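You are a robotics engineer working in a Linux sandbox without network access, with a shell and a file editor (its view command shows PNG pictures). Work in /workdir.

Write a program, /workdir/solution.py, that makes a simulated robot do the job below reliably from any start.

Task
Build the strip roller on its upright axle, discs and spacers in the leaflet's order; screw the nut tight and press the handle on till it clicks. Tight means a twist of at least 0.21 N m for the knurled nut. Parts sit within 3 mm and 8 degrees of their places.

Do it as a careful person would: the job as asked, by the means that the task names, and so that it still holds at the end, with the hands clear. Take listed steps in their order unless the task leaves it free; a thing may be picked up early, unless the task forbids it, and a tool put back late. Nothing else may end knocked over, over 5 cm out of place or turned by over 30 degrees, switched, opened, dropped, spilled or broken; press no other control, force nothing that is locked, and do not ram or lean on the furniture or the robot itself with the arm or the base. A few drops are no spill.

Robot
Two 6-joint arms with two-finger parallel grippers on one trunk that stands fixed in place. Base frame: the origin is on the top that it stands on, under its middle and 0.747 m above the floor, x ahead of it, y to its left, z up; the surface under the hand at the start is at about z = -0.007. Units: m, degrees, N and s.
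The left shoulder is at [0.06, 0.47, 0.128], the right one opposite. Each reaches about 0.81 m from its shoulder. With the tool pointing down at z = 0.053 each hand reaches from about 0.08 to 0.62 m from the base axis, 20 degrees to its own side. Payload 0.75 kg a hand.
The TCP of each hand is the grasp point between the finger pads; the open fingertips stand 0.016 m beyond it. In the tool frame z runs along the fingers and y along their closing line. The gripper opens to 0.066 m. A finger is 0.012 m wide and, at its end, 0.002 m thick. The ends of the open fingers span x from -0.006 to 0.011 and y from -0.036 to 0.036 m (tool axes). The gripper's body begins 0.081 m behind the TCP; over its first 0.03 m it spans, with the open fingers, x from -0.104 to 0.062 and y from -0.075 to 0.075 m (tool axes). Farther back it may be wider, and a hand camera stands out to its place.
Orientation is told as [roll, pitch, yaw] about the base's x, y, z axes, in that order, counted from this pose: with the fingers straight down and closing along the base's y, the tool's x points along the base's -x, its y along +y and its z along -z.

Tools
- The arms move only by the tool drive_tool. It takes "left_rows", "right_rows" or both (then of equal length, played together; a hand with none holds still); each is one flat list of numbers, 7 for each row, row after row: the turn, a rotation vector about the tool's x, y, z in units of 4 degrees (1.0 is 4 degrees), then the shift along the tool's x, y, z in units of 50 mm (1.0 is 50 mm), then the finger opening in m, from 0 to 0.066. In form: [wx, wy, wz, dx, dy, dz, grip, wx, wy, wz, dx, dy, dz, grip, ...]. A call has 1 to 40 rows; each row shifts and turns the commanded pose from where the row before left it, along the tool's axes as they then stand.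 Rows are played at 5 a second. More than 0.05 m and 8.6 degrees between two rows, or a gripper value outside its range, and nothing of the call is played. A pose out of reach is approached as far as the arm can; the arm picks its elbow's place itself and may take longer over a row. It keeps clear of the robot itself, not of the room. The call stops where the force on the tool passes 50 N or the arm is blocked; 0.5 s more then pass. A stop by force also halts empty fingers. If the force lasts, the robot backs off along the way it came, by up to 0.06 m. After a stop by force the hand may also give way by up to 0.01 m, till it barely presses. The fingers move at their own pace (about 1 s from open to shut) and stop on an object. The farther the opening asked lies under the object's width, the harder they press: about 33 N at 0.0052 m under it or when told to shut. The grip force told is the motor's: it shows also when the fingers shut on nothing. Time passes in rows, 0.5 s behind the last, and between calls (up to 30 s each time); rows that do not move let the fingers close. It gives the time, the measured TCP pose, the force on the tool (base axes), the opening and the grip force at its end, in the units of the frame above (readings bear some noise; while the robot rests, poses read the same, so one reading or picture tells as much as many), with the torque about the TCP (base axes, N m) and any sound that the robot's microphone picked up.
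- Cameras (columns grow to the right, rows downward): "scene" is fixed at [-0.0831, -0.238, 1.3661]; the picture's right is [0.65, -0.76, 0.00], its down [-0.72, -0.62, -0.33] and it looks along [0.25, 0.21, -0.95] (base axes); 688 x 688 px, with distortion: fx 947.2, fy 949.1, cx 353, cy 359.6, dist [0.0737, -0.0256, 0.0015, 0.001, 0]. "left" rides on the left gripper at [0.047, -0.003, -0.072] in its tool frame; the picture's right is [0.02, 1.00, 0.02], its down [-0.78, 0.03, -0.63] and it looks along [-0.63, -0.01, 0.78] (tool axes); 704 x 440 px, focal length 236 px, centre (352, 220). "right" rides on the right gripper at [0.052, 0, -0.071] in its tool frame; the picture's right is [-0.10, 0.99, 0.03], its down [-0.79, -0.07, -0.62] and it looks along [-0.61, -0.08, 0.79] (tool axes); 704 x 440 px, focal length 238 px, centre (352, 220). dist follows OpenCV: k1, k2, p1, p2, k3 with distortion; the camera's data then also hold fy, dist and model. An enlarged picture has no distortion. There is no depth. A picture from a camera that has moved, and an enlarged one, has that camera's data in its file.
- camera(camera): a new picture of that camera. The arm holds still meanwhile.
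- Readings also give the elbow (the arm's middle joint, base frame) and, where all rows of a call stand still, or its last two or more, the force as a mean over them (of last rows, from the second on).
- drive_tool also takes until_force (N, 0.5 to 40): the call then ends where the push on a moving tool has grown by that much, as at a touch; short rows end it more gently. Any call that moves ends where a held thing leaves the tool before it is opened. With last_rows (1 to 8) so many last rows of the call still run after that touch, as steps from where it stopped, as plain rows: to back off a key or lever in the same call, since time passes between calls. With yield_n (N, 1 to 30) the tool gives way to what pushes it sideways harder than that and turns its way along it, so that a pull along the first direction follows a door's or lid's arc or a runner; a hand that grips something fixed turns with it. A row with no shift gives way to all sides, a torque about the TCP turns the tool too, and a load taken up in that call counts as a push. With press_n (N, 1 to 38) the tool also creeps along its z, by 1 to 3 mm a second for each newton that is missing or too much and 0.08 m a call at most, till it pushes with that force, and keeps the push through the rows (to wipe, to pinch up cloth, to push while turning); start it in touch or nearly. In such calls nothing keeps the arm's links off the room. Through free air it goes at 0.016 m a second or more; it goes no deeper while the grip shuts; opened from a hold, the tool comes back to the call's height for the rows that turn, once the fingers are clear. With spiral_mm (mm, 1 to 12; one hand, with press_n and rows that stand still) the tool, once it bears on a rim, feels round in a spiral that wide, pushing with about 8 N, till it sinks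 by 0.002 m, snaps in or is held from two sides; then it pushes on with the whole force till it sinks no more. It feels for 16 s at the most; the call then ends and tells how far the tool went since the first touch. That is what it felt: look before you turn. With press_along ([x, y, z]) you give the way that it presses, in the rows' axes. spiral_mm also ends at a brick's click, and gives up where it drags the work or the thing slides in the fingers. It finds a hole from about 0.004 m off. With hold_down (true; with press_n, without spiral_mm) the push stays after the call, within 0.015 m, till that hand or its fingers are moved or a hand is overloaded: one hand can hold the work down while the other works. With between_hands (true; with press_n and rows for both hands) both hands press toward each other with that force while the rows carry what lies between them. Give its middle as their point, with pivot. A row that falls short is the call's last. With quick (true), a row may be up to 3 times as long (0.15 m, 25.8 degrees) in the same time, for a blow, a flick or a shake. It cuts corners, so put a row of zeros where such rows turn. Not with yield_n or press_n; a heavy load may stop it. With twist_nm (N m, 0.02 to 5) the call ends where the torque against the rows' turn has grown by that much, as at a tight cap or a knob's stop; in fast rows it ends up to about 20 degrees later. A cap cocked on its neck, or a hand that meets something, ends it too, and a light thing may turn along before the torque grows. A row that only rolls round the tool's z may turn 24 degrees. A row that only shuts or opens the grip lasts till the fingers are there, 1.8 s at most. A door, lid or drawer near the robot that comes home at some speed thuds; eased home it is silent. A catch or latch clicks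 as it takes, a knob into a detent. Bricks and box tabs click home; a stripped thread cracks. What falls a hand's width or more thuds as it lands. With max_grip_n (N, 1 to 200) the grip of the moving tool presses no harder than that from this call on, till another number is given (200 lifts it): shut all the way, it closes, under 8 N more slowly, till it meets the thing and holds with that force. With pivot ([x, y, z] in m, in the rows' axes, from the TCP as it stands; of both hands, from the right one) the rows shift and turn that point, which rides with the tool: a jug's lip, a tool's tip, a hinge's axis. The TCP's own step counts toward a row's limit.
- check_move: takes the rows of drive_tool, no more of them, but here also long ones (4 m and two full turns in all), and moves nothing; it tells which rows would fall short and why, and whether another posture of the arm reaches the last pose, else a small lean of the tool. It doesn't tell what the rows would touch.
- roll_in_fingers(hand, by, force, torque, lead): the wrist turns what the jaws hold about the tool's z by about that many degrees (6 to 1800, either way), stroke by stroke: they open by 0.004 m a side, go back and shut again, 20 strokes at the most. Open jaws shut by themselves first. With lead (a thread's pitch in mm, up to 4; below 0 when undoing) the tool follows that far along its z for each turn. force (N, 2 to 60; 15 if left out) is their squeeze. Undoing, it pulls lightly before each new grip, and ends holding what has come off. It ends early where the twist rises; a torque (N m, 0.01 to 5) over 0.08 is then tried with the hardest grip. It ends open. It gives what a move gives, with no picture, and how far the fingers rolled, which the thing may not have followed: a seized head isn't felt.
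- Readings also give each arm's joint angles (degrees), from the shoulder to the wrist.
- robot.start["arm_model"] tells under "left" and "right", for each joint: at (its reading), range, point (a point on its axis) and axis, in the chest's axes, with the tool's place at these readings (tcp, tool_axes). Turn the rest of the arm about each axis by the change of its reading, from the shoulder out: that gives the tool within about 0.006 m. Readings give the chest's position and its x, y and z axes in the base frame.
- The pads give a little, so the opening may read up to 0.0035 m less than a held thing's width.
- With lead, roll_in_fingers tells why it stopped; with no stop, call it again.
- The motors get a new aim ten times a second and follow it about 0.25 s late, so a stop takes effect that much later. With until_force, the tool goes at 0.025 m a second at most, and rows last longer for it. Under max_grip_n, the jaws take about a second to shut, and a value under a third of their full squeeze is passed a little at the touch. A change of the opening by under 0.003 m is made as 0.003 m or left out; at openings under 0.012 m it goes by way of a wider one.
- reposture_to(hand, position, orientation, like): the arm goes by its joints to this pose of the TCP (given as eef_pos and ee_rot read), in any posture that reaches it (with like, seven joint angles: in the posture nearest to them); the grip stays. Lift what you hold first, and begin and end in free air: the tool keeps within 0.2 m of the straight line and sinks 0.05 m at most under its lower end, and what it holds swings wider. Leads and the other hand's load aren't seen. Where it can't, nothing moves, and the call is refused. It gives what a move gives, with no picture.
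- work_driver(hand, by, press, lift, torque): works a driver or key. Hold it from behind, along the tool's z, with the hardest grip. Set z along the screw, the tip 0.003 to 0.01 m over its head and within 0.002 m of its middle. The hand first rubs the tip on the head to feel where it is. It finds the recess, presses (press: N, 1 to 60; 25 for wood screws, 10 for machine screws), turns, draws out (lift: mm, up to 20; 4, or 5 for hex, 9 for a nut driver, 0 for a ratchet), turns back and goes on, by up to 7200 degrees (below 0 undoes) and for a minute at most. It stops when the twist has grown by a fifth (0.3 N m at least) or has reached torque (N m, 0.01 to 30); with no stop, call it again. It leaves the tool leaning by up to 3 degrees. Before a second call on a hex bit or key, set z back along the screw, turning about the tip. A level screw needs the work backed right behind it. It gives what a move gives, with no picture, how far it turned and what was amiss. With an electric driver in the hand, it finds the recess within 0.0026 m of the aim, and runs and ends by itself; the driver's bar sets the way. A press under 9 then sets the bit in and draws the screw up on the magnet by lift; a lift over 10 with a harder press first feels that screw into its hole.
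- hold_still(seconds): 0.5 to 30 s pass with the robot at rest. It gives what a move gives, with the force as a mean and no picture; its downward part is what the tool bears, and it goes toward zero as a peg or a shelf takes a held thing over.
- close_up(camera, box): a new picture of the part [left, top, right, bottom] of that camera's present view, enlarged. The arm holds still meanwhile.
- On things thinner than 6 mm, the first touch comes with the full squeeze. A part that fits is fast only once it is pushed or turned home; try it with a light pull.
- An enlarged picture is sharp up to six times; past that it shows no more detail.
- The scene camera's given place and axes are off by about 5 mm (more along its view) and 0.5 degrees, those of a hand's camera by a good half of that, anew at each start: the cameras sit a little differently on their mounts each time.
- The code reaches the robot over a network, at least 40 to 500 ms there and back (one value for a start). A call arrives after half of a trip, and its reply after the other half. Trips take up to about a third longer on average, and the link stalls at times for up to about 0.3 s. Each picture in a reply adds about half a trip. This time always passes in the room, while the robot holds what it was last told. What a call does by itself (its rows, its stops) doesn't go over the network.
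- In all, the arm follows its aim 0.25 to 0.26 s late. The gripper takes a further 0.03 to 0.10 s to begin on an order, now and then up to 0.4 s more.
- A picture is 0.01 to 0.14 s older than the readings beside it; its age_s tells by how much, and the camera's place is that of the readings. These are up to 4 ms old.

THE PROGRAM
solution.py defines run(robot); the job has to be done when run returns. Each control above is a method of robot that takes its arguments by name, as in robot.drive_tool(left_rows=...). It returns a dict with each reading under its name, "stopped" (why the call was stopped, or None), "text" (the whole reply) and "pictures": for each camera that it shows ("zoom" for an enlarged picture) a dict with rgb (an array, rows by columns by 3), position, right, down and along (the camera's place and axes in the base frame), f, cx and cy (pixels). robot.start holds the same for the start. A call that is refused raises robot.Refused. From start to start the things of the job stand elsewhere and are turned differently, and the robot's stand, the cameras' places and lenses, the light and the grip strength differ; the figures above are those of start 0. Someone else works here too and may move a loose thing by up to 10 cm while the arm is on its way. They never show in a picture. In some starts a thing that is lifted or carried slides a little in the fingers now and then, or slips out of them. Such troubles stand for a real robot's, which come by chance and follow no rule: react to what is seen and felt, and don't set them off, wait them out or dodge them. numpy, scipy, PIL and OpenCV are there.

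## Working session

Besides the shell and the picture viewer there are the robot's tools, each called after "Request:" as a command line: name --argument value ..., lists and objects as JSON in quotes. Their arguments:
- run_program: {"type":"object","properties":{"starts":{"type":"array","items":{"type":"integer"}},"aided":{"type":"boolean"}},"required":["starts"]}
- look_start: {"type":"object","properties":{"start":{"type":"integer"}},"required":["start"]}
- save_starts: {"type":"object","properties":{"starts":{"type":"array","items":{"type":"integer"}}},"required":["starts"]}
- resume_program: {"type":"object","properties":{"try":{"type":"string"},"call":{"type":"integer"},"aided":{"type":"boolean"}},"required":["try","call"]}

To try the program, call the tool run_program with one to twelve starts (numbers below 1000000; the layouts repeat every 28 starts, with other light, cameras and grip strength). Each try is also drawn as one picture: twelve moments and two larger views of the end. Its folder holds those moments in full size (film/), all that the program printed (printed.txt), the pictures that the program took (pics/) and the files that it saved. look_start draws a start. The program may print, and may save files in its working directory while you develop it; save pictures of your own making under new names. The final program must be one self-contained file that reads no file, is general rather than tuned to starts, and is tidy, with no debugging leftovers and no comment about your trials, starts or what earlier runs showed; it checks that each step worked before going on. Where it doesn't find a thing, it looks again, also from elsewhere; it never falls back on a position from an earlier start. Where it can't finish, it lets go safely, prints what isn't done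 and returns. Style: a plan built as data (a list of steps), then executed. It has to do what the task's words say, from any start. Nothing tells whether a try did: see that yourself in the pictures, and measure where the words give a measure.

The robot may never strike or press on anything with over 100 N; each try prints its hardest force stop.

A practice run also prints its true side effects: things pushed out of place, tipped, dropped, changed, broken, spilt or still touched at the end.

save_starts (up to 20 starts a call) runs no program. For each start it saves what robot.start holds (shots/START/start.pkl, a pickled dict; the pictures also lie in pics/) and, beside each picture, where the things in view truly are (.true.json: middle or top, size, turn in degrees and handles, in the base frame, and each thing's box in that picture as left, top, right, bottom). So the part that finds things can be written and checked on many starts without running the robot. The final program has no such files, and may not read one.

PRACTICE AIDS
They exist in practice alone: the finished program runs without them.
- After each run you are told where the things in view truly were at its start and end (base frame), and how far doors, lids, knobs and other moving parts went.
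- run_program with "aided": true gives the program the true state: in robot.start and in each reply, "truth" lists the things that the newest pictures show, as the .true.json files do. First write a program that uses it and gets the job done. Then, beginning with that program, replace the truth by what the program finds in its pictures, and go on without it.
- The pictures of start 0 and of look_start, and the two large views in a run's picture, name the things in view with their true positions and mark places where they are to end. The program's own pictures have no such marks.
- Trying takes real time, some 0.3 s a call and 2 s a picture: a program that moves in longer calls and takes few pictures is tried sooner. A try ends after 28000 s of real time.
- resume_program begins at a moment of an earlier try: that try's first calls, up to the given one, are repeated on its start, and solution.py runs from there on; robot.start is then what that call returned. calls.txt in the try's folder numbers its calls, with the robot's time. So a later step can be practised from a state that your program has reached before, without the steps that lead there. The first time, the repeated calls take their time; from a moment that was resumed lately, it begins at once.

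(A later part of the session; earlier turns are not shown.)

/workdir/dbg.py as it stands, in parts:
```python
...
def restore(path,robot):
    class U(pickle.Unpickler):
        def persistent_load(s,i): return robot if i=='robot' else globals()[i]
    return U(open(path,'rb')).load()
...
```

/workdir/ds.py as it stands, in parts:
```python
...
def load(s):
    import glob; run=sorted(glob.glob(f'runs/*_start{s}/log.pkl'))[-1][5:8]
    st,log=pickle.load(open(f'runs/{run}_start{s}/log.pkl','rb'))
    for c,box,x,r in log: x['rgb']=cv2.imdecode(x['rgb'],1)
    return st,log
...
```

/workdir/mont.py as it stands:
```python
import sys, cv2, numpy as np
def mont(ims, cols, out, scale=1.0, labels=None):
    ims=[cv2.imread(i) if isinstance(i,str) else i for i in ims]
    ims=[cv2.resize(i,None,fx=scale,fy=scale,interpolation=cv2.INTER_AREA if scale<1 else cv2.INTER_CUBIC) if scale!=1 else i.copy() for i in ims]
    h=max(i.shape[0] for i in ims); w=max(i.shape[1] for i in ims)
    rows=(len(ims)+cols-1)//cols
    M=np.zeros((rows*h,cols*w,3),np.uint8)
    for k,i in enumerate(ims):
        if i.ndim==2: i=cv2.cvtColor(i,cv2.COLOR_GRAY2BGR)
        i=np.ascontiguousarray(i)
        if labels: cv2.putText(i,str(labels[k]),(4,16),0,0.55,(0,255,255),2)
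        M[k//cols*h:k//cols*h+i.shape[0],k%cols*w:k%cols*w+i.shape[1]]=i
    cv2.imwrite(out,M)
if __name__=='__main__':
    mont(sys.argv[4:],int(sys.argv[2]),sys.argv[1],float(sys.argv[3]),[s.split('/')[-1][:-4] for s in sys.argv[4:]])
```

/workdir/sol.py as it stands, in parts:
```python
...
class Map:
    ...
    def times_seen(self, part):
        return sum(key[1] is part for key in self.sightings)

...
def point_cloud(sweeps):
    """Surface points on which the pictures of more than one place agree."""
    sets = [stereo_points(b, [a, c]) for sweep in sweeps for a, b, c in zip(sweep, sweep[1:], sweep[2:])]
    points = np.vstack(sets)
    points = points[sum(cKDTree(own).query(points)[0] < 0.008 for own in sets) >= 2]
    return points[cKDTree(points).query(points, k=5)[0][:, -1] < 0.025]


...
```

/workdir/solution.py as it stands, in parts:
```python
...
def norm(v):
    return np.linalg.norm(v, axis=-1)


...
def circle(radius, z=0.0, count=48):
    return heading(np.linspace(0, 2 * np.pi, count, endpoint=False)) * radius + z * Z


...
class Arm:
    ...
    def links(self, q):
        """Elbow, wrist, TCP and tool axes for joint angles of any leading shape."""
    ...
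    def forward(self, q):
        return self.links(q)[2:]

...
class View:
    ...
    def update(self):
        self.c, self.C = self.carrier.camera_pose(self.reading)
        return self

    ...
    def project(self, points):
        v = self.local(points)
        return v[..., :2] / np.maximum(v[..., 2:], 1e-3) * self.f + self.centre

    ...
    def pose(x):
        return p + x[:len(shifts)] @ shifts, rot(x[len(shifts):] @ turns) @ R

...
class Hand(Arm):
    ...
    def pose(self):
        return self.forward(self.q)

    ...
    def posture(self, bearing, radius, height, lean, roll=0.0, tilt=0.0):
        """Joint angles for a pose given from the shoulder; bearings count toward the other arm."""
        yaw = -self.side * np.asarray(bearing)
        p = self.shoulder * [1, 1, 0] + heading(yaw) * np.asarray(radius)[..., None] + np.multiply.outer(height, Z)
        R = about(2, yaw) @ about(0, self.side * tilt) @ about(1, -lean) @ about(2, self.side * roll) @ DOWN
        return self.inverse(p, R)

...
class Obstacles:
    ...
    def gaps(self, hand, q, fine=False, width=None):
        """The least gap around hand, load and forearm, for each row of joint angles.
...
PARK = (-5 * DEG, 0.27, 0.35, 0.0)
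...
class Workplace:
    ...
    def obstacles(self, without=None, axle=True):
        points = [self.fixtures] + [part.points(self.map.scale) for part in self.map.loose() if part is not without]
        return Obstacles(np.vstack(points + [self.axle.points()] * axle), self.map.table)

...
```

```bash
cd /workdir && cat src/p2*.py; cat show.py sn.py x9.py dry.py x7.py
```

```text
# ----------------------------------------------------------------------------- the kit
# Nominal sizes; the whole kit is larger or smaller by one factor, which is measured.


@dataclass(frozen=True)
class Shape:
    """A part with a bore along its z axis, centred on its middle."""
    radius: float
    height: float
    bore: float
    chamfer: float
    colour: str
    ripple: float = 0.0
    square: bool = False

    @property
    def weights(self):
        """How much brightness and the two colour tones count toward its edges."""
        return np.array([1.0 if self.colour == "plain" else 0.25, 1.0, 1.0], np.float32)

    @cached_property
    def hull(self):
        half, rings = self.height / 2, []
        for inset, z in ((self.chamfer, half), (0, half - self.chamfer)):
            ring = circle(self.radius - inset)
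            if self.square:
                ring = circle(0.4 * self.radius - inset) @ about(2, 0.01)
                ring += np.sign(ring) * 0.6 * self.radius
            rings += [ring + z * Z, ring - z * Z]
        return np.vstack(rings)

    @cached_property
    def surface(self):
        rim, half = self.hull[96:144:2] * [1, 1, 0], self.height / 2
        return np.vstack([rim + z * Z for z in lattice([-half], [half], 0.008)] + [rim[::2] / 2 + half * Z])


SHAPES = {
    "disc": Shape(0.0273, 0.005, 0.0062, 0.0001, "plain", ripple=0.0006),
    "narrow spacer": Shape(0.013, 0.012, 0.0058, 0.0005, "orange"),
    "wide spacer": Shape(0.013, 0.024, 0.0058, 0.0005, "green"),
    "collar": Shape(0.016, 0.008, 0.0058, 0.0005, "plain"),
    "nut": Shape(0.0138, 0.011, 0.0045, 0.0005, "yellow", ripple=0.0001),
    "handle": Shape(0.012, 0.0627, 0.005, 0.0018, "brown", ripple=0.0002, square=True),
}
PEG_SEAT = 0.018

# ----------------------------------------------------------------------------- pictures

# A wedge that holds one finger, in tool axes, with y counted from the finger's inner face.
FINGER_WEDGE = np.array([[-0.003, -0.001, 0.017], [0.009, -0.001, 0.017], [-0.003, 0.004, 0.017],
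                         [0.009, 0.004, 0.017], [-0.024, -0.002, -0.066], [0.032, -0.001, -0.066],
                         [-0.024, 0.04, -0.066], [0.024, 0.025, -0.05]])


class View:
    """A picture, and where its camera stood according to the present calibration."""

    def __init__(self, carrier, picture):
        self.carrier, self.picture, self.key = carrier, picture, object()
        self.reading = carrier.reading_of(picture)
        self.rgb = np.asarray(picture["rgb"])
        self.f = picture["f"]
        self.centre = np.array([picture["cx"], picture["cy"]]) - 0.5
        self.size = np.array(self.rgb.shape[1::-1])
        self.width = carrier.width
        self.update()

    def update(self):
        self.c, self.C = self.carrier.camera_pose(self.reading)
        return self

    @property
    def tool(self):
        return self.carrier.forward(self.carrier.joints_at(self.reading))

    def local(self, points):
        return (points - self.c) @ self.C

    def project(self, points):
        v = self.local(points)
        return v[..., :2] / np.maximum(v[..., 2:], 1e-3) * self.f + self.centre

    def rays(self, pixels):
        v = (np.asarray(pixels) - self.centre) / self.f
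        return unit(np.concatenate([v, np.ones_like(v[..., :1])], axis=-1) @ self.C.T)

    def on_plane(self, pixels, z):
        d = self.rays(pixels)
        return self.c + d * (z - self.c[2]) / np.minimum(d[..., 2:], -1e-3)

    def shows(self, pixels, margin=0):
        return np.all((pixels >= margin) & (pixels <= self.size - 1 - margin), axis=-1)

    @cached_property
    def fingers(self):
        """The pixels that the hand's own fingers cover."""
        mask = np.zeros(self.rgb.shape[:2], np.uint8)
        for side in (-1, 1) if self.width is not None else ():
            p, R = self.tool
            corners = (FINGER_WEDGE + self.width / 2 * Y) * [1, side, 1] @ R.T + p
            cv2.fillConvexPoly(mask, cv2.convexHull(self.update().project(corners).astype(np.int32)), 1)
        return mask > 0

    def sees(self, points):
        """Whether points lie in the picture and not behind a finger."""
        pixels = self.project(points)
        seen = self.shows(pixels, 2)
        if self.width is None:
            return seen
        p, R = self.tool
        u = (pixels * seen[..., None]).astype(int)
        return seen & ~(self.fingers[u[..., 1], u[..., 0]] & (np.abs((points - p) @ R[:, 1]) > self.width / 2 + 0.004))

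    def pixel_size(self, point):
        return max(self.local(point)[2], 1e-3) / self.f

    @cached_property
    def tones(self):
        """White-balanced log brightness, red against green, and yellow against blue."""
        image = cv2.GaussianBlur(self.rgb.astype(np.float32), (0, 0), 0.7) / self.carrier.white
        r, g, b = np.moveaxis(np.log(image + 10), -1, 0)
        return np.dstack([(r + g + b) / 3, r - g, (r + g) / 2 - b]).astype(np.float32)

    def sample(self, pixels):
        grid = np.asarray(pixels, np.float32).reshape(-1, pixels.shape[-2], 2)
        values = cv2.remap(self.tones, grid, None, cv2.INTER_LINEAR, borderMode=cv2.BORDER_REPLICATE)
        return values.reshape(pixels.shape[:-1] + (3,))


def white_of(views):
    """The colour that a camera gives the grey table top."""
    grid = box_points([0.1, -0.4, 0], [0.55, 0.4, 0], 0.015)
    colours = []
    for view in views:
        u = view.project(grid[view.sees(grid)]).astype(int)
        colours.append(cv2.blur(view.rgb, (5, 5))[u[:, 1], u[:, 0]] + 1.0)
    colours = np.vstack(colours)
    level = colours.mean(axis=1)
    return np.median((colours / level[:, None])[level > 0.6 * np.percentile(level, 85)], axis=0)


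def colour_mask(tones, colour):
    red, yellow = tones[..., 1], tones[..., 2]
    strength, hue = np.hypot(red, yellow), np.degrees(np.arctan2(yellow, red))
    if colour == "plain":
        return strength < 0.22
    if colour == "green":
        return (strength > 0.3) & (red < -0.25) & (yellow > 0.35 * red)
    return (strength > 0.3) & (hue > 15) & (hue < 105)


def blobs(view, colour):
    """Connected patches of one colour family, each as an array of pixels."""
    labels, _ = ndimage.label(colour_mask(view.tones, colour))
    for index, where in enumerate(ndimage.find_objects(labels), 1):
        rows, columns = np.nonzero(labels[where] == index)
        if len(rows) >= 6:
            yield np.c_[columns + where[1].start, rows + where[0].start].astype(float)


# ----------------------------------------------------------------------------- fitting edges

def outline(view, points, count):
    """Evenly spaced points on the outline of a convex body, with outward picture normals."""
    pixels = view.project(points)
    order = cv2.convexHull(pixels.astype(np.float32), returnPoints=False)[:, 0]
    order = np.r_[order, order[0]]
    steps = np.diff(pixels[order], axis=0)
    along = np.r_[0, np.cumsum(norm(steps) + 1e-9)]
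    at = (np.arange(count) + 0.5) / count * along[-1]
    k = np.searchsorted(along, at) - 1
    share = ((at - along[k]) / (along[k + 1] - along[k]))[:, None]
    return (points[order[k]] * (1 - share) + points[order[k + 1]] * share,
            unit(steps[k][:, ::-1] * [1, -1]))


def segment(view, a, b, count):
    """Points along a straight edge, with their picture normals."""
    points = np.linspace(a, b, count)
    return points, unit((view.project(points + 1e-3 * (b - a)) - view.project(points))[:, ::-1] * [1, -1])


def edge_profiles(view, pixels, normals, reach, weights):
    """Edge strength across each sample, at offsets of up to reach pixels."""
    step = max(0.25, reach / 40)
    half, lag = int(np.ceil(reach / step)), int(np.ceil(1.0 / step))
    offsets = np.arange(-half - lag, half + lag + 1) * step
    line = pixels[:, None] + offsets[None, :, None] * normals[:, None]
    aside = normals[:, None, ::-1] * [1, -1]
    values = sum(view.sample(line + k * aside) for k in (-1, 0, 1)) / 3 * weights
    return offsets[lag:-lag], norm(values[:, 2 * lag:] - values[:, :-2 * lag])


def find_edges(view, pixels, normals, reach, weights):
    """The most likely edge across each sample, and how far it can be trusted (0 to 1)."""
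    offsets, strength = edge_profiles(view, pixels, normals, reach, weights)
    middle = strength[:, 1:-1]
    peaks = middle * (middle >= strength[:, :-2]) * (middle >= strength[:, 2:])
    k = np.argmax(peaks * np.exp(-(offsets[1:-1] / reach) ** 2), axis=1)
    rows = np.arange(len(k))
    before, at, after = strength[rows, k], strength[rows, k + 1], strength[rows, k + 2]
    nudge = np.clip(0.5 * (after - before) / np.maximum(2 * at - before - after, 1e-6), -1, 1)
    found = pixels + (offsets[k + 1] + nudge * (offsets[1] - offsets[0]))[:, None] * normals
    return found, np.clip(peaks[rows, k] / 0.05 - 0.5, 0, 1) * view.shows(found, 2)


def fit_edges(views, model, spread, reach, weights=1.0, ripple=0.0):
    """Adjusts a few parameters from zero till the model's edges lie on the pictures' edges.

    model(view, x) gives a function from parameters to sample points, and the samples' normals.
    Returns the parameters and the share of the samples in view that found their edge.
    """
    spread = np.asarray(spread, float)
    x, support = np.zeros(len(spread)), 0.0
    for span in np.maximum(np.geomspace(reach, 0.0005, 4), 0.0005 + 2.5 * ripple).repeat(2):
        rows, gaps, trust, tolerance, shown = [], [], [], [], 0
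        for view in views:
            place, normals = model(view, x)
            points = place(x)
            pixels, size = view.project(points), view.pixel_size(points.mean(axis=0))
            found, good = find_edges(view, pixels, normals, max(span / size, 2.0), weights)
            moves = [view.project(place(x + 0.01 * d)) - pixels for d in np.diag(spread)]
            rows.append(100 * np.sum(np.array(moves) * normals, axis=2).T)
            gaps.append(np.sum((found - pixels) * normals, axis=1))
            seen = view.sees(points)
            trust.append(good * seen)
            tolerance.append(np.full(len(good), max(0.4 * span / size, 0.6)))
            shown += seen.sum()
        J, gap, trust, tolerance = np.vstack(rows), *map(np.concatenate, (gaps, trust, tolerance))
        step = np.zeros(len(x))
        for _ in range(6):
            w = trust / (tolerance ** 2 + (gap - J @ step) ** 2)
            step = np.linalg.solve(J.T * w @ J + np.eye(len(x)), J.T @ (w * gap) - x / spread)
        x = x + step * spread
        support = np.sum(trust * (np.abs(gap - J @ step) < 1.5 * tolerance)) / max(shown, 0.6 * len(gap))
    return x, support


def fit_part(views, kind, scale, p, R, reach, shifts=np.eye(3) * 0.02, turns=()):
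    """Fits a part's outline, free to shift along and turn about the given vectors."""
    shape = SHAPES[kind]
    shifts, turns = np.reshape(shifts, (-1, 3)), np.reshape(turns, (-1, 3))

    def pose(x):
        return p + x[:len(shifts)] @ shifts, rot(x[len(shifts):] @ turns) @ R

    def model(view, x):
        c, C = pose(x)
        points, normals = outline(view, scale * shape.hull @ C.T + c, 101)
        body = (points - c) @ C

        def place(y):
            c, C = pose(y)
            return body @ C.T + c
        return place, normals

    x, support = fit_edges(views, model, np.ones(len(shifts) + len(turns)), reach, shape.weights, shape.ripple)
    return *pose(x), support


def seek_part(views, kind, scale, places, turns, count=1):
    """Tries a part's outline in all turns at all places; gives the best poses with their scores."""
    shape, middle, scores = SHAPES[kind], places.mean(axis=0), np.zeros((len(turns), len(places)))
    for (k, R), view in itertools.product(enumerate(turns), views):
        points, normals = outline(view, scale * shape.hull @ R.T + middle, 40)
        pixels, step = view.project(points - middle + places[:, None]), normals * 0.0016 / view.pixel_size(middle)
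        inner, outer = view.sample(pixels - step), view.sample(pixels + step)
        edge = np.tanh(norm((inner - outer) * shape.weights) / 0.15) * view.shows(pixels)
        scores[k] += np.mean(edge * colour_mask(inner, shape.colour), axis=1) / len(views)
    return [(places[scores[k].argmax()], turns[k], scores[k].max()) for k in np.argsort(-scores.max(axis=1))[:count]]


# ----------------------------------------------------------------------------- finding parts

TABLE_LOW, TABLE_HIGH = np.array([-0.06, -0.55]), np.array([0.72, 0.68])


def on_table(point):
    return np.all((point[..., :2] > TABLE_LOW) & (point[..., :2] < TABLE_HIGH), axis=-1)


def ring_candidates(view, wanted):
    """Places where two concentric circles show, for each wanted (kind, scale, top height)."""
    cell = 0.001
    xs, ys = (np.arange(a, b, cell, dtype=np.float32) for a, b in zip(TABLE_LOW, TABLE_HIGH))
    coarse = view.shows(view.project(np.dstack(np.meshgrid(xs[::10], ys[::10], 0.0, indexing="ij"))))
    if coarse.sum() < 20:
        return
    xs, ys = (v[10 * k.min():10 * k.max() + 10] for v, k in zip((xs, ys), np.nonzero(coarse)))
    pixels = view.project(np.dstack(np.meshgrid(xs, ys, 0.0, indexing="ij")))
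    image = cv2.GaussianBlur(view.sample(pixels)[..., 0], (0, 0), 0.6)
    gx, gy = np.gradient(image)
    weight = view.shows(pixels, 2) / (gx ** 2 + gy ** 2 + 0.012 ** 2)
    for kind, scale, top in wanted:
        shape = SHAPES[kind]
        grow = scale * view.c[2] / (view.c[2] - top) / cell
        half = int(shape.radius * grow) + 4
        i, j = np.mgrid[-half:half + 1, -half:half + 1]
        bands = [np.exp(-0.5 * ((np.hypot(i, j) - r * grow) / 0.7) ** 2) for r in (shape.radius, shape.bore)]
        kernel = sum(b / b.sum() for b in bands) / 2 * np.exp(2j * np.arctan2(j, i))
        score = (cv2.filter2D((gx ** 2 - gy ** 2) * weight, -1, kernel.real)
                 + cv2.filter2D(2 * gx * gy * weight, -1, kernel.imag))
        for a, b in np.argwhere((score > 0.42) & (score == cv2.dilate(score, np.ones((21, 21))))):
            yield kind, scale, view.on_plane(pixels[a, b], top) - scale * shape.height / 2 * Z, score[a, b]


def yellowness(tones):
    """0 for red, 1 for yellow, whatever the brightness."""
    red, blue = np.exp(tones[..., 1]), np.exp(tones[..., 1] / 2 - tones[..., 2])
    return (1 - blue) / np.maximum(red - blue, 1e-3)


def face_tones(view, kind, scale, p, R=np.eye(3)):
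    shape = SHAPES[kind]
    ring = circle((shape.radius + shape.bore) / 2, shape.height / 2, 24)
    return view.sample(view.project(scale * ring @ R.T + p))


def has_colour(view, kind, scale, p, R=np.eye(3)):
    """Whether the part's top face is evenly of its colour, and its bore stands out from it."""
    shape = SHAPES[kind]
    face = face_tones(view, kind, scale, p, R)
    middle = np.median(face, axis=0)
    inside = np.vstack([circle(k * shape.bore, shape.height / 2, 12) for k in (0.3, 0.7)])
    bore = view.sample(view.project(scale * inside @ R.T + p))
    uneven, contrast = (np.percentile(norm(t - middle), 75) for t in (face, bore))
    return colour_mask(face, shape.colour).mean() > 0.8 and uneven < 0.15 and contrast > max(0.06, 1.5 * uneven)


def align_to_blobs(view, marks, doubt):
    """Pairs known coloured places with patches in a picture whose camera may be turned by doubt.

    marks holds (point, colour, area in square metres); the result maps their indices to rays.
    """
    seen = [(colour, b) for colour in ("orange", "green") for b in blobs(view, colour)]
    if len(seen) < 2 or len(marks) < 2:
        return {}
    rays = view.rays([b.mean(axis=0) for _, b in seen])
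    solid = np.array([len(b) for _, b in seen]) * (rays @ view.C[:, 2]) ** 3 / view.f ** 2
    offsets = np.array([m[0] for m in marks]) - view.c
    aims = unit(offsets)
    ratio = solid * (norm(offsets) ** 2 / [m[2] for m in marks])[:, None]
    alike = np.array([[(m[1] == "green") == (c == "green") for c, _ in seen] for m in marks])
    alike &= (ratio > 0.35) & (ratio < 2.2) & (aims @ rays.T > np.cos(3 * doubt))
    best, best_score = {}, 0.0
    for (i, a), (j, b) in itertools.combinations(np.argwhere(alike), 2):
        apart = norm(aims[i] - aims[j])
        if apart < 0.1 or abs(apart - norm(rays[a] - rays[b])) > 0.03:
            continue
        turn = Rotation.align_vectors(rays[[a, b]], aims[[i, j]])[0]
        miss = np.where(alike, norm(turn.apply(aims)[:, None] - rays), 1.0)
        score = np.exp(-(miss.min(axis=1) / 0.025) ** 2).sum() - 0.2 * (turn.magnitude() / doubt) ** 2
        if score > best_score:
            best = {k: rays[row.argmin()] for k, row in enumerate(miss) if row.min() < 0.03}
            best_score = score
    return best


# The straight pieces of a fingertip's outline, as (x, z) on the plane of its inner face.
FINGER_OUTLINE = np.array([[[-0.0015, 0.016], [0.0075, 0.016]],
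                           [[-0.00215, 0.015], [-0.0055, -0.007]],
                           [[0.0099, 0.012], [0.0156, -0.007]]])


def camera_shift(arm, views):
    """How far the hand's camera sits from its given place, judged by the open fingertips."""
    view = View(arm, dict(views[0].picture, rgb=np.mean([v.rgb for v in views], axis=0)))
    view.c, view.C = arm.mount
    edges = [np.insert(piece, 1, side * OPEN / 2, axis=1) for side in (-1, 1) for piece in FINGER_OUTLINE]
    points, normals = map(np.vstack, zip(*(segment(view, a, b, 16) for a, b in edges)))
    inward = np.repeat(np.tile([-Z, X, -X], (2, 1)), 16, axis=0) * 0.0015
    shifts = np.array(list(itertools.product(np.arange(-0.012, 0.0121, 0.001), np.arange(-0.01, 0.0101, 0.0005),
                                             np.arange(-0.012, 0.0121, 0.001))))
    outside, inside = (view.sample(view.project(points + k * inward - shifts[:, None]))[..., 0] for k in (-1, 1))
    rough = shifts[np.argmax(np.minimum(outside - inside, 0.6).sum(axis=1))]
    fine, support = fit_edges([view], lambda *_: (lambda x: points - rough - x, normals), [0.003] * 3, 0.001)
    return rough + fine, support

from sn import *
S=snaps(sys.argv[1])
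lo,hi=int(sys.argv[2]),int(sys.argv[3]); tags=sys.argv[4:]
P=[d for d in S if lo<=d['call']<=hi and (not tags or d['tag'] in tags)][:16]
def dr(d):
    if 'kind' in d and 'R' in d: return [outline(d['v'],d['scale']*SHAPES[d['kind']].hull@d['R'].T+d['p'],60)[0]]
    if 'tip' in d: return [np.linspace(d['foot'],d['tip'],60)]
    return []
n=len(P)
mont([bgr(d['v'],dr(d)) for d in P],2 if n<5 else 3 if n<10 else 4,'v/a.png',1 if n<5 else 0.7 if n<10 else 0.55,['%d %s %s'%(d['call'],d['tag'],d.get('kind','')) for d in P])
from sol import *
import pickle, sys, glob
from mont import mont
from cs import aimed
np.set_printoptions(precision=2,suppress=True,linewidth=200)
def snaps(run):
    run=glob.glob(f'runs/{run}*')[0]
    st=pickle.load(open(run+'/start.pkl','rb')); out=[]
    with open(run+'/snap.pkl','rb') as f:
        while True:
            try: d=pickle.load(f)
            except EOFError: break
            c=SceneCamera(st) if d['cam']=='scene' else Arm(d['cam'],st)
            c.errors,c.white,c.width=d['errors'],d['white'],d['width']
            pic=dict(d['pic']); pic['rgb']=cv2.imdecode(pic['rgb'],1)
            d['v']=View(c,pic); out.append(d)
    return out
def bgr(v,draw=()):
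    im=np.ascontiguousarray(v.rgb[:,:,::-1])
    for P in draw:
        for x,y in v.project(P): cv2.circle(im,(int(x*16),int(y*16)),12,(0,0,255),-1,cv2.LINE_AA,4)
    return im

def run(robot):
    robot=Rec(robot); w=Assembly(robot); t=time.time(); T=(Trouble,robot.Refused)
    try:
        w.survey(); plan=make_plan(w.read_leaflet()); say('parts',len(w.map.parts),time.time()-t); save(w,'s0')
        a=w.axle; V=[]
        for s in (1,-1):
            h=w.go_to_see([w.active] if V else w.hands,a.tip-0.04*Z,0.15,lambda sight,_:s*sight[:,1]+sight[:,0]); V+=[h.look(around(a.tip-0.03*Z,0.04)),h.look()]
        say('axle',a.fit(V,0.005),a.tip*1e3,a.up[:2]/DEG)
        a.stack=[s.kind for s in plan[:16]]
        global ATTEMPTS; ATTEMPTS=2
        say(execute(w,plan[-2:],T))
        h=w.go_to_see(w.hands,a.top-0.03*Z,0.16,lambda s,_:-np.abs(s[:,2]+0.1),0.045); snap('end',h.look(around(a.top-0.06*Z,0.03)))
        say(w.sight_on_axle(h,'handle',a.top-(2*w.half_height('handle')+a.gap+0.01)*Z,0.03))
        w.leave()
    except Exception: oops(w)
    say(time.time()-t)
"""dry run of solution.py with a kinematic stub robot and stubbed vision; exec'd into G"""
import os,sys,pickle,time,numpy as np
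os.chdir('/workdir/dry')
import types
m=types.ModuleType('drymod'); sys.modules['drymod']=m; G=m.__dict__
exec(compile(open('/workdir/solution.py').read(),'solution.py','exec'),G); globals().update({k:v for k,v in G.items() if not k.startswith('__')})
class Fake:
    class Refused(Exception): pass
    def __init__(s,run,state):
        st=pickle.load(open(f'/workdir/runs/{run}/start.pkl','rb')); w=restore(f'/workdir/runs/{run}/{state}.pkl',None)
        s.P={h.name:(h.reading[:3],rot(h.reading[3:])) for h in w.hands}; s.r=dict(st,stopped=None,text='',clock=0.); s.r.pop('truth',None); s.turned=0
        for h in w.hands: s.r[h.name+'_width']=h.width
        s.start=s.drive_tool(); s.H={h.name:h for h in w.hands}
        for h in w.hands: s.P[h.name]=h.as_read(h.q-h.sag(h.q))
    def drive_tool(s,**k):
        r=s.r; r['stopped']=None
        for h in s.P:
            p,R=s.P[h]; rows=np.reshape(k.get(h+'_rows',[]),(-1,7))
            for row in rows:
                assert norm(row[:3])*4<8.6 and norm(row[3:6])<1 and 0<=row[6]<=0.066,row
                p=p+R@row[3:6]*0.05; R=R@rot(row[:3]*4*DEG); r[h+'_width']=row[6] or 0.03; r['clock']+=0.2
            s.P[h]=p,R
            if k:
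                H=s.H[h]; q=H.joints_at(np.r_[p,rotvec(R)]); p,R=H.as_read(q+H.sag(q+H.sag(q)))
            r[h+'_eef_pos']=p; r[h+'_ee_rot']=Rotation.from_matrix(R@DOWN).as_euler('xyz',degrees=True)
        r['clock']+=0.8
        if 'twist_nm' in k:
            s.turned+=1
            if s.turned>3: r['stopped']='twist'
        return dict(r)
class V:
    c=np.zeros(3)
Hand.look=lambda s,p=None:V
G['FRICTION']*=0.0
G['snap']=lambda *a,**k:None; G['save']=lambda *a:None; G['moved']=lambda *a:None
G['fit_part']=lambda v,k,s,p,R,*a,**kw:(p,R,0.9)
G['seek_part']=lambda v,k,s,P,T,count=1:[(P[min(2,len(P)-1)],T[len(T)//2],0.9)]
G['bore_darkness']=lambda *a:0.5
Axle.fit=lambda *a:0.9
if __name__=='__main__':
    G['run'](Fake(sys.argv[1],sys.argv[2])); print(open('log.txt').read())

def run(robot):
    robot=Rec(robot); w=restore('/workdir/runs/014_start35/nut.pkl',robot); t=time.time()
    for h in w.hands: h.heard_click=False; h.note(robot.start)
    robot.start=pickle.load(open('/workdir/runs/014_start35/start.pkl','rb')); pickle.dump(robot.start,open('start.pkl','wb'))
    a=w.axle; a.stack=[s[0] for s in a.stack]; a.gap=0.; a.length=norm(a.tip-a.foot); a.foot=a.foot-0.0014*Z; a.tip=a.tip-0.0014*Z
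    w.tried,w.lost,w.misses,w.overview=[],[],0,[]
    hand=w.active; hand.lead=np.array([-0.5,1.1,0.5,1.6,0.3,-1.6])*DEG; T=(Trouble,robot.Refused)
    try:
        w.back_off(hand,'nut'); say(w.take_note_of('nut',hand))
        w.screw_down('nut'); save(w,'down'); say(time.time()-t)
        w.tighten('nut'); save(w,'tight'); say(time.time()-t)
    except Exception: oops(w)
    try:
        for n,(hand,path) in enumerate(w.strokes('nut',3,True)):
            if n==2: break
            hand.grip(0.0); say('grip',hand.width*1e3,hand.force,hand.torque*100,tru(robot,'nut'))
            if n==0:
                st=hand.follow(path[:8],speed=0.2,touching=True,twist_nm=0.5); say('again',st,norm(path-hand.q).argmin(),hand.force,hand.torque*100,hand.lead/DEG,tru(robot,'nut'))
                continue
            R0=hand.pose[1]; aims=path-hand.sag(path)
            for k in range(12):
                hand.play(hand.rows_through(np.linspace(aims[k],aims[k+1],3)))
                say('force',4*k+4,rotvec(hand.pose[1]@R0.T)/DEG,hand.force,hand.torque*100,tru(robot,'nut'))
                if hand.torque[2]>1.3: break
            hand.lead=aims[k+1]+hand.sag(hand.q)-hand.q; hand.relax()
        w.back_off(hand,'nut'); save(w,'over'); say(time.time()-t)
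    except Exception: oops(w); w.recover()
    try:
        w.slide_on('handle'); save(w,'on'); say(time.time()-t)
        w.press_home('handle'); save(w,'home')
    except Exception: oops(w); w.recover()
    try:
        hand=w.go_to_see(w.hands,a.top-0.05*Z,0.16,lambda s,_:-np.abs(s[:,2]+0.1),0.045); snap('end',hand.look(around(a.top-0.06*Z,0.03)))
        say(w.sight_on_axle(hand,'handle',a.top-(2*w.half_height('handle')+a.gap)*Z,0.01))
        w.leave()
    except Exception: oops(w)
    say(time.time()-t)
```

```bash
cd /workdir && export OMP_NUM_THREADS=1 OPENBLAS_NUM_THREADS=1; for s in 35 28; do echo == $s; grep -v "no way\|saved noway" runs/018_start$s/log.txt | cut -c1-220 | head -32; done; python3 show.py 018_start35 0 400 axle load
```

```text
== 35
126 246s calibrated left 13 [0.5 1.5 2.9] 0.92 -4.7
161 354s calibrated right 13 [0.6 1.6 3.7] 0.92 -4.91
161 354s parts 17 338.45
161 354s saved s0
167 380s axle 0.9 [371.8  39.  232.6] [0.  0.1]
169 387s   place [-0.5 -0.4  0.1] 0.76
169 387s bore -1 0.04
169 387s pick handle [ 345.6 -224.4    5.8] right 60.48 10.0 16.61
171 390s   place [0.3 0.7 0. ] 0.98
176 396s   place [-0.2 -0.3 -0. ] 0.96
176 396s   at [-0.5  0.1 -0.6] [-1.1  0.1 -5.1]
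180 402s   load [0.8 0.  0.9] [-0.  -1.9 -0.2] 0.98 20.1
185 415s   axle False [0. 0. 0.] [371.8  39.  232.6] [0.  0.1]
185 415s EXC on)(step.kind) | File "solution.py", line 1888, in slide_on | self.thread(hand, self.line_up(hand)) | File "solution.py", line 1813, in line_up | raise Trouble("the axle's tip is not to be seen") | <run_path
185 415s saved exc
186 415s   load [ 0.1 -0.  -0. ] [ 0. -0.  0.] 0.96 20.1
190 420s   axle False [0. 0. 0.] [371.8  39.  232.6] [0.  0.1]
190 420s EXC on)(step.kind) | File "solution.py", line 1888, in slide_on | self.thread(hand, self.line_up(hand)) | File "solution.py", line 1813, in line_up | raise Trouble("the axle's tip is not to be seen") | <run_path
190 420s saved exc
190 420s [Step(action='slide_on', kind='handle'), Step(action='press_home', kind='handle')]
194 436s   seat [-0.   0.   0.5] 0.22 -37.63
194 436s None
195 443s 406.53
== 28
123 268s calibrated left 13 [0.5 1.3 2.4] 1.0 -7.56
163 398s calibrated right 13 [0.5 1.3 2.7] 1.01 -7.14
163 398s parts 17 346.97
163 398s saved s0
169 426s axle 0.86 [343.2  36.8 251.7] [-0.   0.1]
171 435s   place [ 0.3 -0.2 -0.3] 0.99
171 435s bore -1 0.73
171 435s pick handle [226.1  -5.    4.9] right 124.6 -15.0 15.7
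173 439s   place [-0.1  0.2 -0. ] 1.0
184 453s   place [ 0.   0.  -0.2] 1.0
184 453s   at [ 2.8  1.  -1.6] [ -3.7 -11.4   0.8]
188 460s   load [-0.2 -0.2  0. ] [ 0.1 -0.3 -0.3] 0.99 22.4
192 470s   axle False [0. 0. 0.] [343.2  36.8 251.7] [-0.   0.1]
192 470s EXC on)(step.kind) | File "solution.py", line 1888, in slide_on | self.thread(hand, self.line_up(hand)) | File "solution.py", line 1813, in line_up | raise Trouble("the axle's tip is not to be seen") | <run_path
192 470s saved exc
193 470s   load [ 0.   0.1 -0.1] [ 0.  -0.  -0.1] 0.94 22.4
197 477s   axle False [0. 0. 0.] [343.2  36.8 251.7] [-0.   0.1]
197 477s EXC on)(step.kind) | File "solution.py", line 1888, in slide_on | self.thread(hand, self.line_up(hand)) | File "solution.py", line 1813, in line_up | raise Trouble("the axle's tip is not to be seen") | <run_path
197 477s saved exc
197 477s [Step(action='slide_on', kind='handle'), Step(action='press_home', kind='handle')]
198 481s drive_tool ['heard: thud, thud']
200 481s   seat [ 0.  -0.  -1.3] 0.14 -49.74
200 481s None
200 481s set down handle [ 220.  -112.5    4.9] 19.77
202 491s   load [ 0.  -0.1 -0.2] [-0.  -0.2  0. ] 0.0 66.0
213 510s 418.39
```

View /workdir/v/a.png

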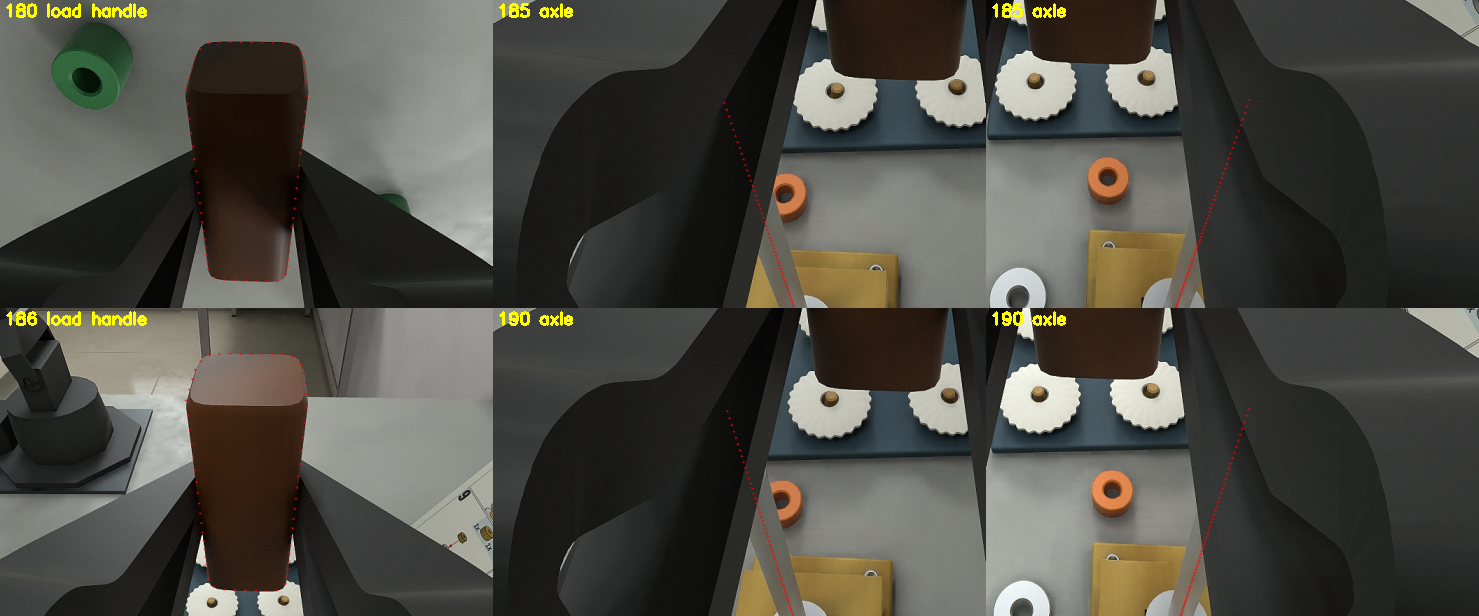

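```bash
cd /workdir && export OMP_NUM_THREADS=1 OPENBLAS_NUM_THREADS=1; cat > st.py <<'E'
"""load saved job states offline: from st import *; w=state('018_start32','s0')"""
import os,sys,pickle,time,types,glob,numpy as np
os.chdir('/workdir/dry')
m=types.ModuleType('drymod'); sys.modules['drymod']=m; G=m.__dict__
exec(compile(''.join(open(f).read() for f in sorted(glob.glob('/workdir/src/p*.py'))+['/workdir/dbg.py']),'solution.py','exec'),G); globals().update({k:v for k,v in G.items() if not k.startswith('__')})
os.chdir('/workdir')
G['snap']=lambda *a,**k:None; G['save']=lambda *a:None; G['moved']=lambda *a:None; G['LOG']=sys.stdout
from mont import mont
def state(run,name): return restore(f'/workdir/runs/{run}/{name}.pkl',None)
def bgr(v,draw=()):
    im=np.ascontiguousarray(v.rgb[:,:,::-1])
    for P in draw:
        for x,y in np.clip(v.project(P),-9,2000): cv2.circle(im,(int(x*16),int(y*16)),12,(0,0,255),-1,cv2.LINE_AA,4)
    return im
E
cat > t26.py <<'E'
from st import *
for run in ('018_start32','018_start33'):
    w=state(run,'s0'); O=w.obstacles()
    for h in w.hands:
        q=h.posture(*PARK); print(run,h.name,O.gaps(h,q[None])*1e3,h.forward(q)[0]*1e3)
        e,wr,p,R=h.links(q)
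        F=w.fixtures; near=F[(norm(F-p)<0.13)]
        if len(near): print(len(near),near.min(0)*1e3,near.max(0)*1e3)
    w=state(run,'noway'); O=w.obstacles()
    for h in w.hands:
        print('noway',h.name,O.gaps(h,h.q[None])*1e3,h.pose[0]*1e3)
        p=h.pose[0];F=w.fixtures; near=F[(norm(F-p)<0.13)]
        if len(near): print(len(near),near.min(0)*1e3,near.max(0)*1e3)
E
python3 t26.py; for s in 32 33; do grep  "no way" runs/018_start$s/log.txt | head -3|cut -c1-250; grep -v "no way\|saved noway" runs/018_start$s/log.txt | cut -c1-200 | head -8; done
```

```text
018_start32 left [-31.5] [329.  493.5 350. ]
018_start32 right [35.] [ 329.  -493.5  350. ]
noway left [-32.1] [328.2 488.9 351. ]
noway right [35.] [ 329.5 -496.1  348.5]
018_start33 left [35.] [329.  493.5 350. ]
018_start33 right [-1.9] [ 329.  -493.5  350. ]
noway left [35.] [327.9 493.2 353.8]
noway right [-0.6] [ 327.1 -493.2  353.9]
89 106s no way left [  5.8 -13.4  80.5  -2.6 111.7  -1.2] [ -83.    40.9   61.9   42.3   78.4 -142.4] [ 0.7  0.3 -0.  -2.4 -1.  -1.2] [-32.1  35. ]
89 106s no way left [  5.8 -13.4  80.5  -2.6 111.7  -1.2] [ -72.3   45.4   41.1   23.4   88.8 -165.9] [ 0.7  0.3 -0.  -2.4 -1.  -1.2] [-32.1  35. ]
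89 106s no way left [  5.8 -13.4  80.5  -2.6 111.7  -1.2] [ -80.9   50.9   40.7   35.7   92.5 -111.6] [ 0.7  0.3 -0.  -2.4 -1.  -1.2] [-32.1  32.1]
89 106s calibrated left 1 [0.4 0.9 2.5] 0.93 -5.12
123 230s calibrated right 13 [0.4 1.1 4.5] 0.93 -5.7
123 230s parts 15 301.16
123 230s saved s0
129 248s axle 0.92 [378.3 109.3 233.5] [-0.1 -0. ]
131 253s   place [-0.1 -0.   0.1] 0.84
131 253s bore -1 0.04
131 253s pick handle [229.2 113.1   5.2] right -132.33 -20.0 18.3
125 231s no way right [ -0.8 -10.2  77.7  -7.5 114.4  -1.1] [  65.3   20.3   91.3   21.    29.8 -167.8] [ 2.4  0.3  0.4 -7.1  1.6 -2.8] [-2.5 35. ]
125 231s no way right [ -0.8 -10.2  77.7  -7.5 114.4  -1.1] [ 92.   48.   45.2 -37.3  78.1 130.7] [ 2.4  0.3  0.4 -7.1  1.6 -2.8] [-2.5 29.9]
125 231s no way right [ -0.8 -10.2  77.7  -7.5 114.4  -1.1] [ 81.7  44.4  41.4 -17.4  76.4 159.5] [ 2.4  0.3  0.4 -7.1  1.6 -2.8] [-2.5 35. ]
124 227s calibrated left 13 [0.6 1.2 3.5] 0.98 -5.35
125 231s calibrated right 1 [0.6 1.2 3.5] 0.98 -5.35
125 231s parts 17 452.49
125 231s saved s0
132 272s axle 0.9 [357.6  -7.8 246.1] [-0.  -0.1]
133 277s EXC h(kind) | File "solution.py", line 1761, in fetch | self.find_bore(self.map.loose(kind)[0]) | File "solution.py", line 1747, in find_bore | raise Trouble("the handle's bore is not to be s
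133 277s saved exc
133 277s EXC h(kind) | File "solution.py", line 1761, in fetch | self.find_bore(self.map.loose(kind)[0]) | File "solution.py", line 1747, in find_bore | raise Trouble("the handle's bore is not to be s
```

```bash
cd /workdir && export OMP_NUM_THREADS=1 OPENBLAS_NUM_THREADS=1; cat > t26.py <<'E'
from st import *
ims=[]
for run in ('018_start32','018_start33','018_start31'):
    w=state(run,'s0')
    V=w.views; print(len(V),[ (p.kind[:6],np.round(p.p[:2]*1e3).tolist(),w.map.times_seen(p)) for p in w.map.parts if len(w.map.parts)<17])
    sweeps=[V[9:17],V[17:25],V[28:36],V[36:44]]
    cloud=point_cloud(sweeps)
    im=np.zeros((800,700,3),np.uint8)
    def px(P): return np.c_[350-P[:,1]*450,650-P[:,0]*450].astype(int)
    c=cloud[np.argsort(cloud[:,2])]; c=c[(c[:,2]>-0.02)&(c[:,2]<0.3)]
    col=cv2.applyColorMap(np.clip(c[:,2]/0.3*255,0,255).astype(np.uint8)[:,None],cv2.COLORMAP_JET)[:,0]
    for u,k in zip(px(c),col): cv2.circle(im,tuple(map(int,u)),2,tuple(map(int,k)),-1)
    for h in w.hands: cv2.circle(im,tuple(map(int,px(h.shoulder[None])[0])),30,(255,255,255),1)
    sc=pickle.load(open(f'runs/{run}/start.pkl','rb'))['pictures']['scene']['rgb'][:,:,::-1]
    ims.append(np.vstack([im[150:750],cv2.resize(sc,(700,700))]))
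    hi=cloud[(cloud[:,2]>0.17)&(cloud[:,2]<0.3)&(np.abs(cloud[:,1])>0.35)&(cloud[:,0]<0.5)]; print(hi[:10]*1e3,len(hi))
cv2.imwrite('v/a.png',cv2.resize(np.hstack(ims),None,fx=0.85,fy=0.85))
E
python3 t26.py
```

```text
47 [('narrow', [291.0, 132.0], 22), ('disc', [214.0, 233.0], 24), ('wide s', [260.0, -64.0], 23), ('disc', [288.0, 232.0], 24), ('narrow', [353.0, -20.0], 18), ('narrow', [383.0, -105.0], 8), ('disc', [362.0, 230.0], 28), ('disc', [293.0, 303.0], 19), ('disc', [219.0, 375.0], 17), ('disc', [216.0, 305.0], 22), ('disc', [293.0, 374.0], 17), ('collar', [455.0, 156.0], 8), ('collar', [442.0, -224.0], 26), ('narrow', [126.0, -178.0], 10), ('handle', [229.0, 113.0], 0)]
[] 0
47 []
[] 0
47 [('disc', [412.0, 194.0], 34), ('disc', [276.0, 281.0], 30), ('disc', [266.0, 211.0], 32), ('disc', [340.0, 204.0], 40), ('disc', [346.0, 272.0], 33), ('wide s', [237.0, -24.0], 31), ('narrow', [330.0, -86.0], 36), ('narrow', [221.0, 98.0], 30), ('narrow', [215.0, -290.0], 16), ('narrow', [230.0, -205.0], 24), ('disc', [356.0, 342.0], 29), ('disc', [285.0, 350.0], 23), ('collar', [390.0, -168.0], 24), ('collar', [334.0, -249.0], 22), ('handle', [243.0, -113.0], 0)]
[] 0
```

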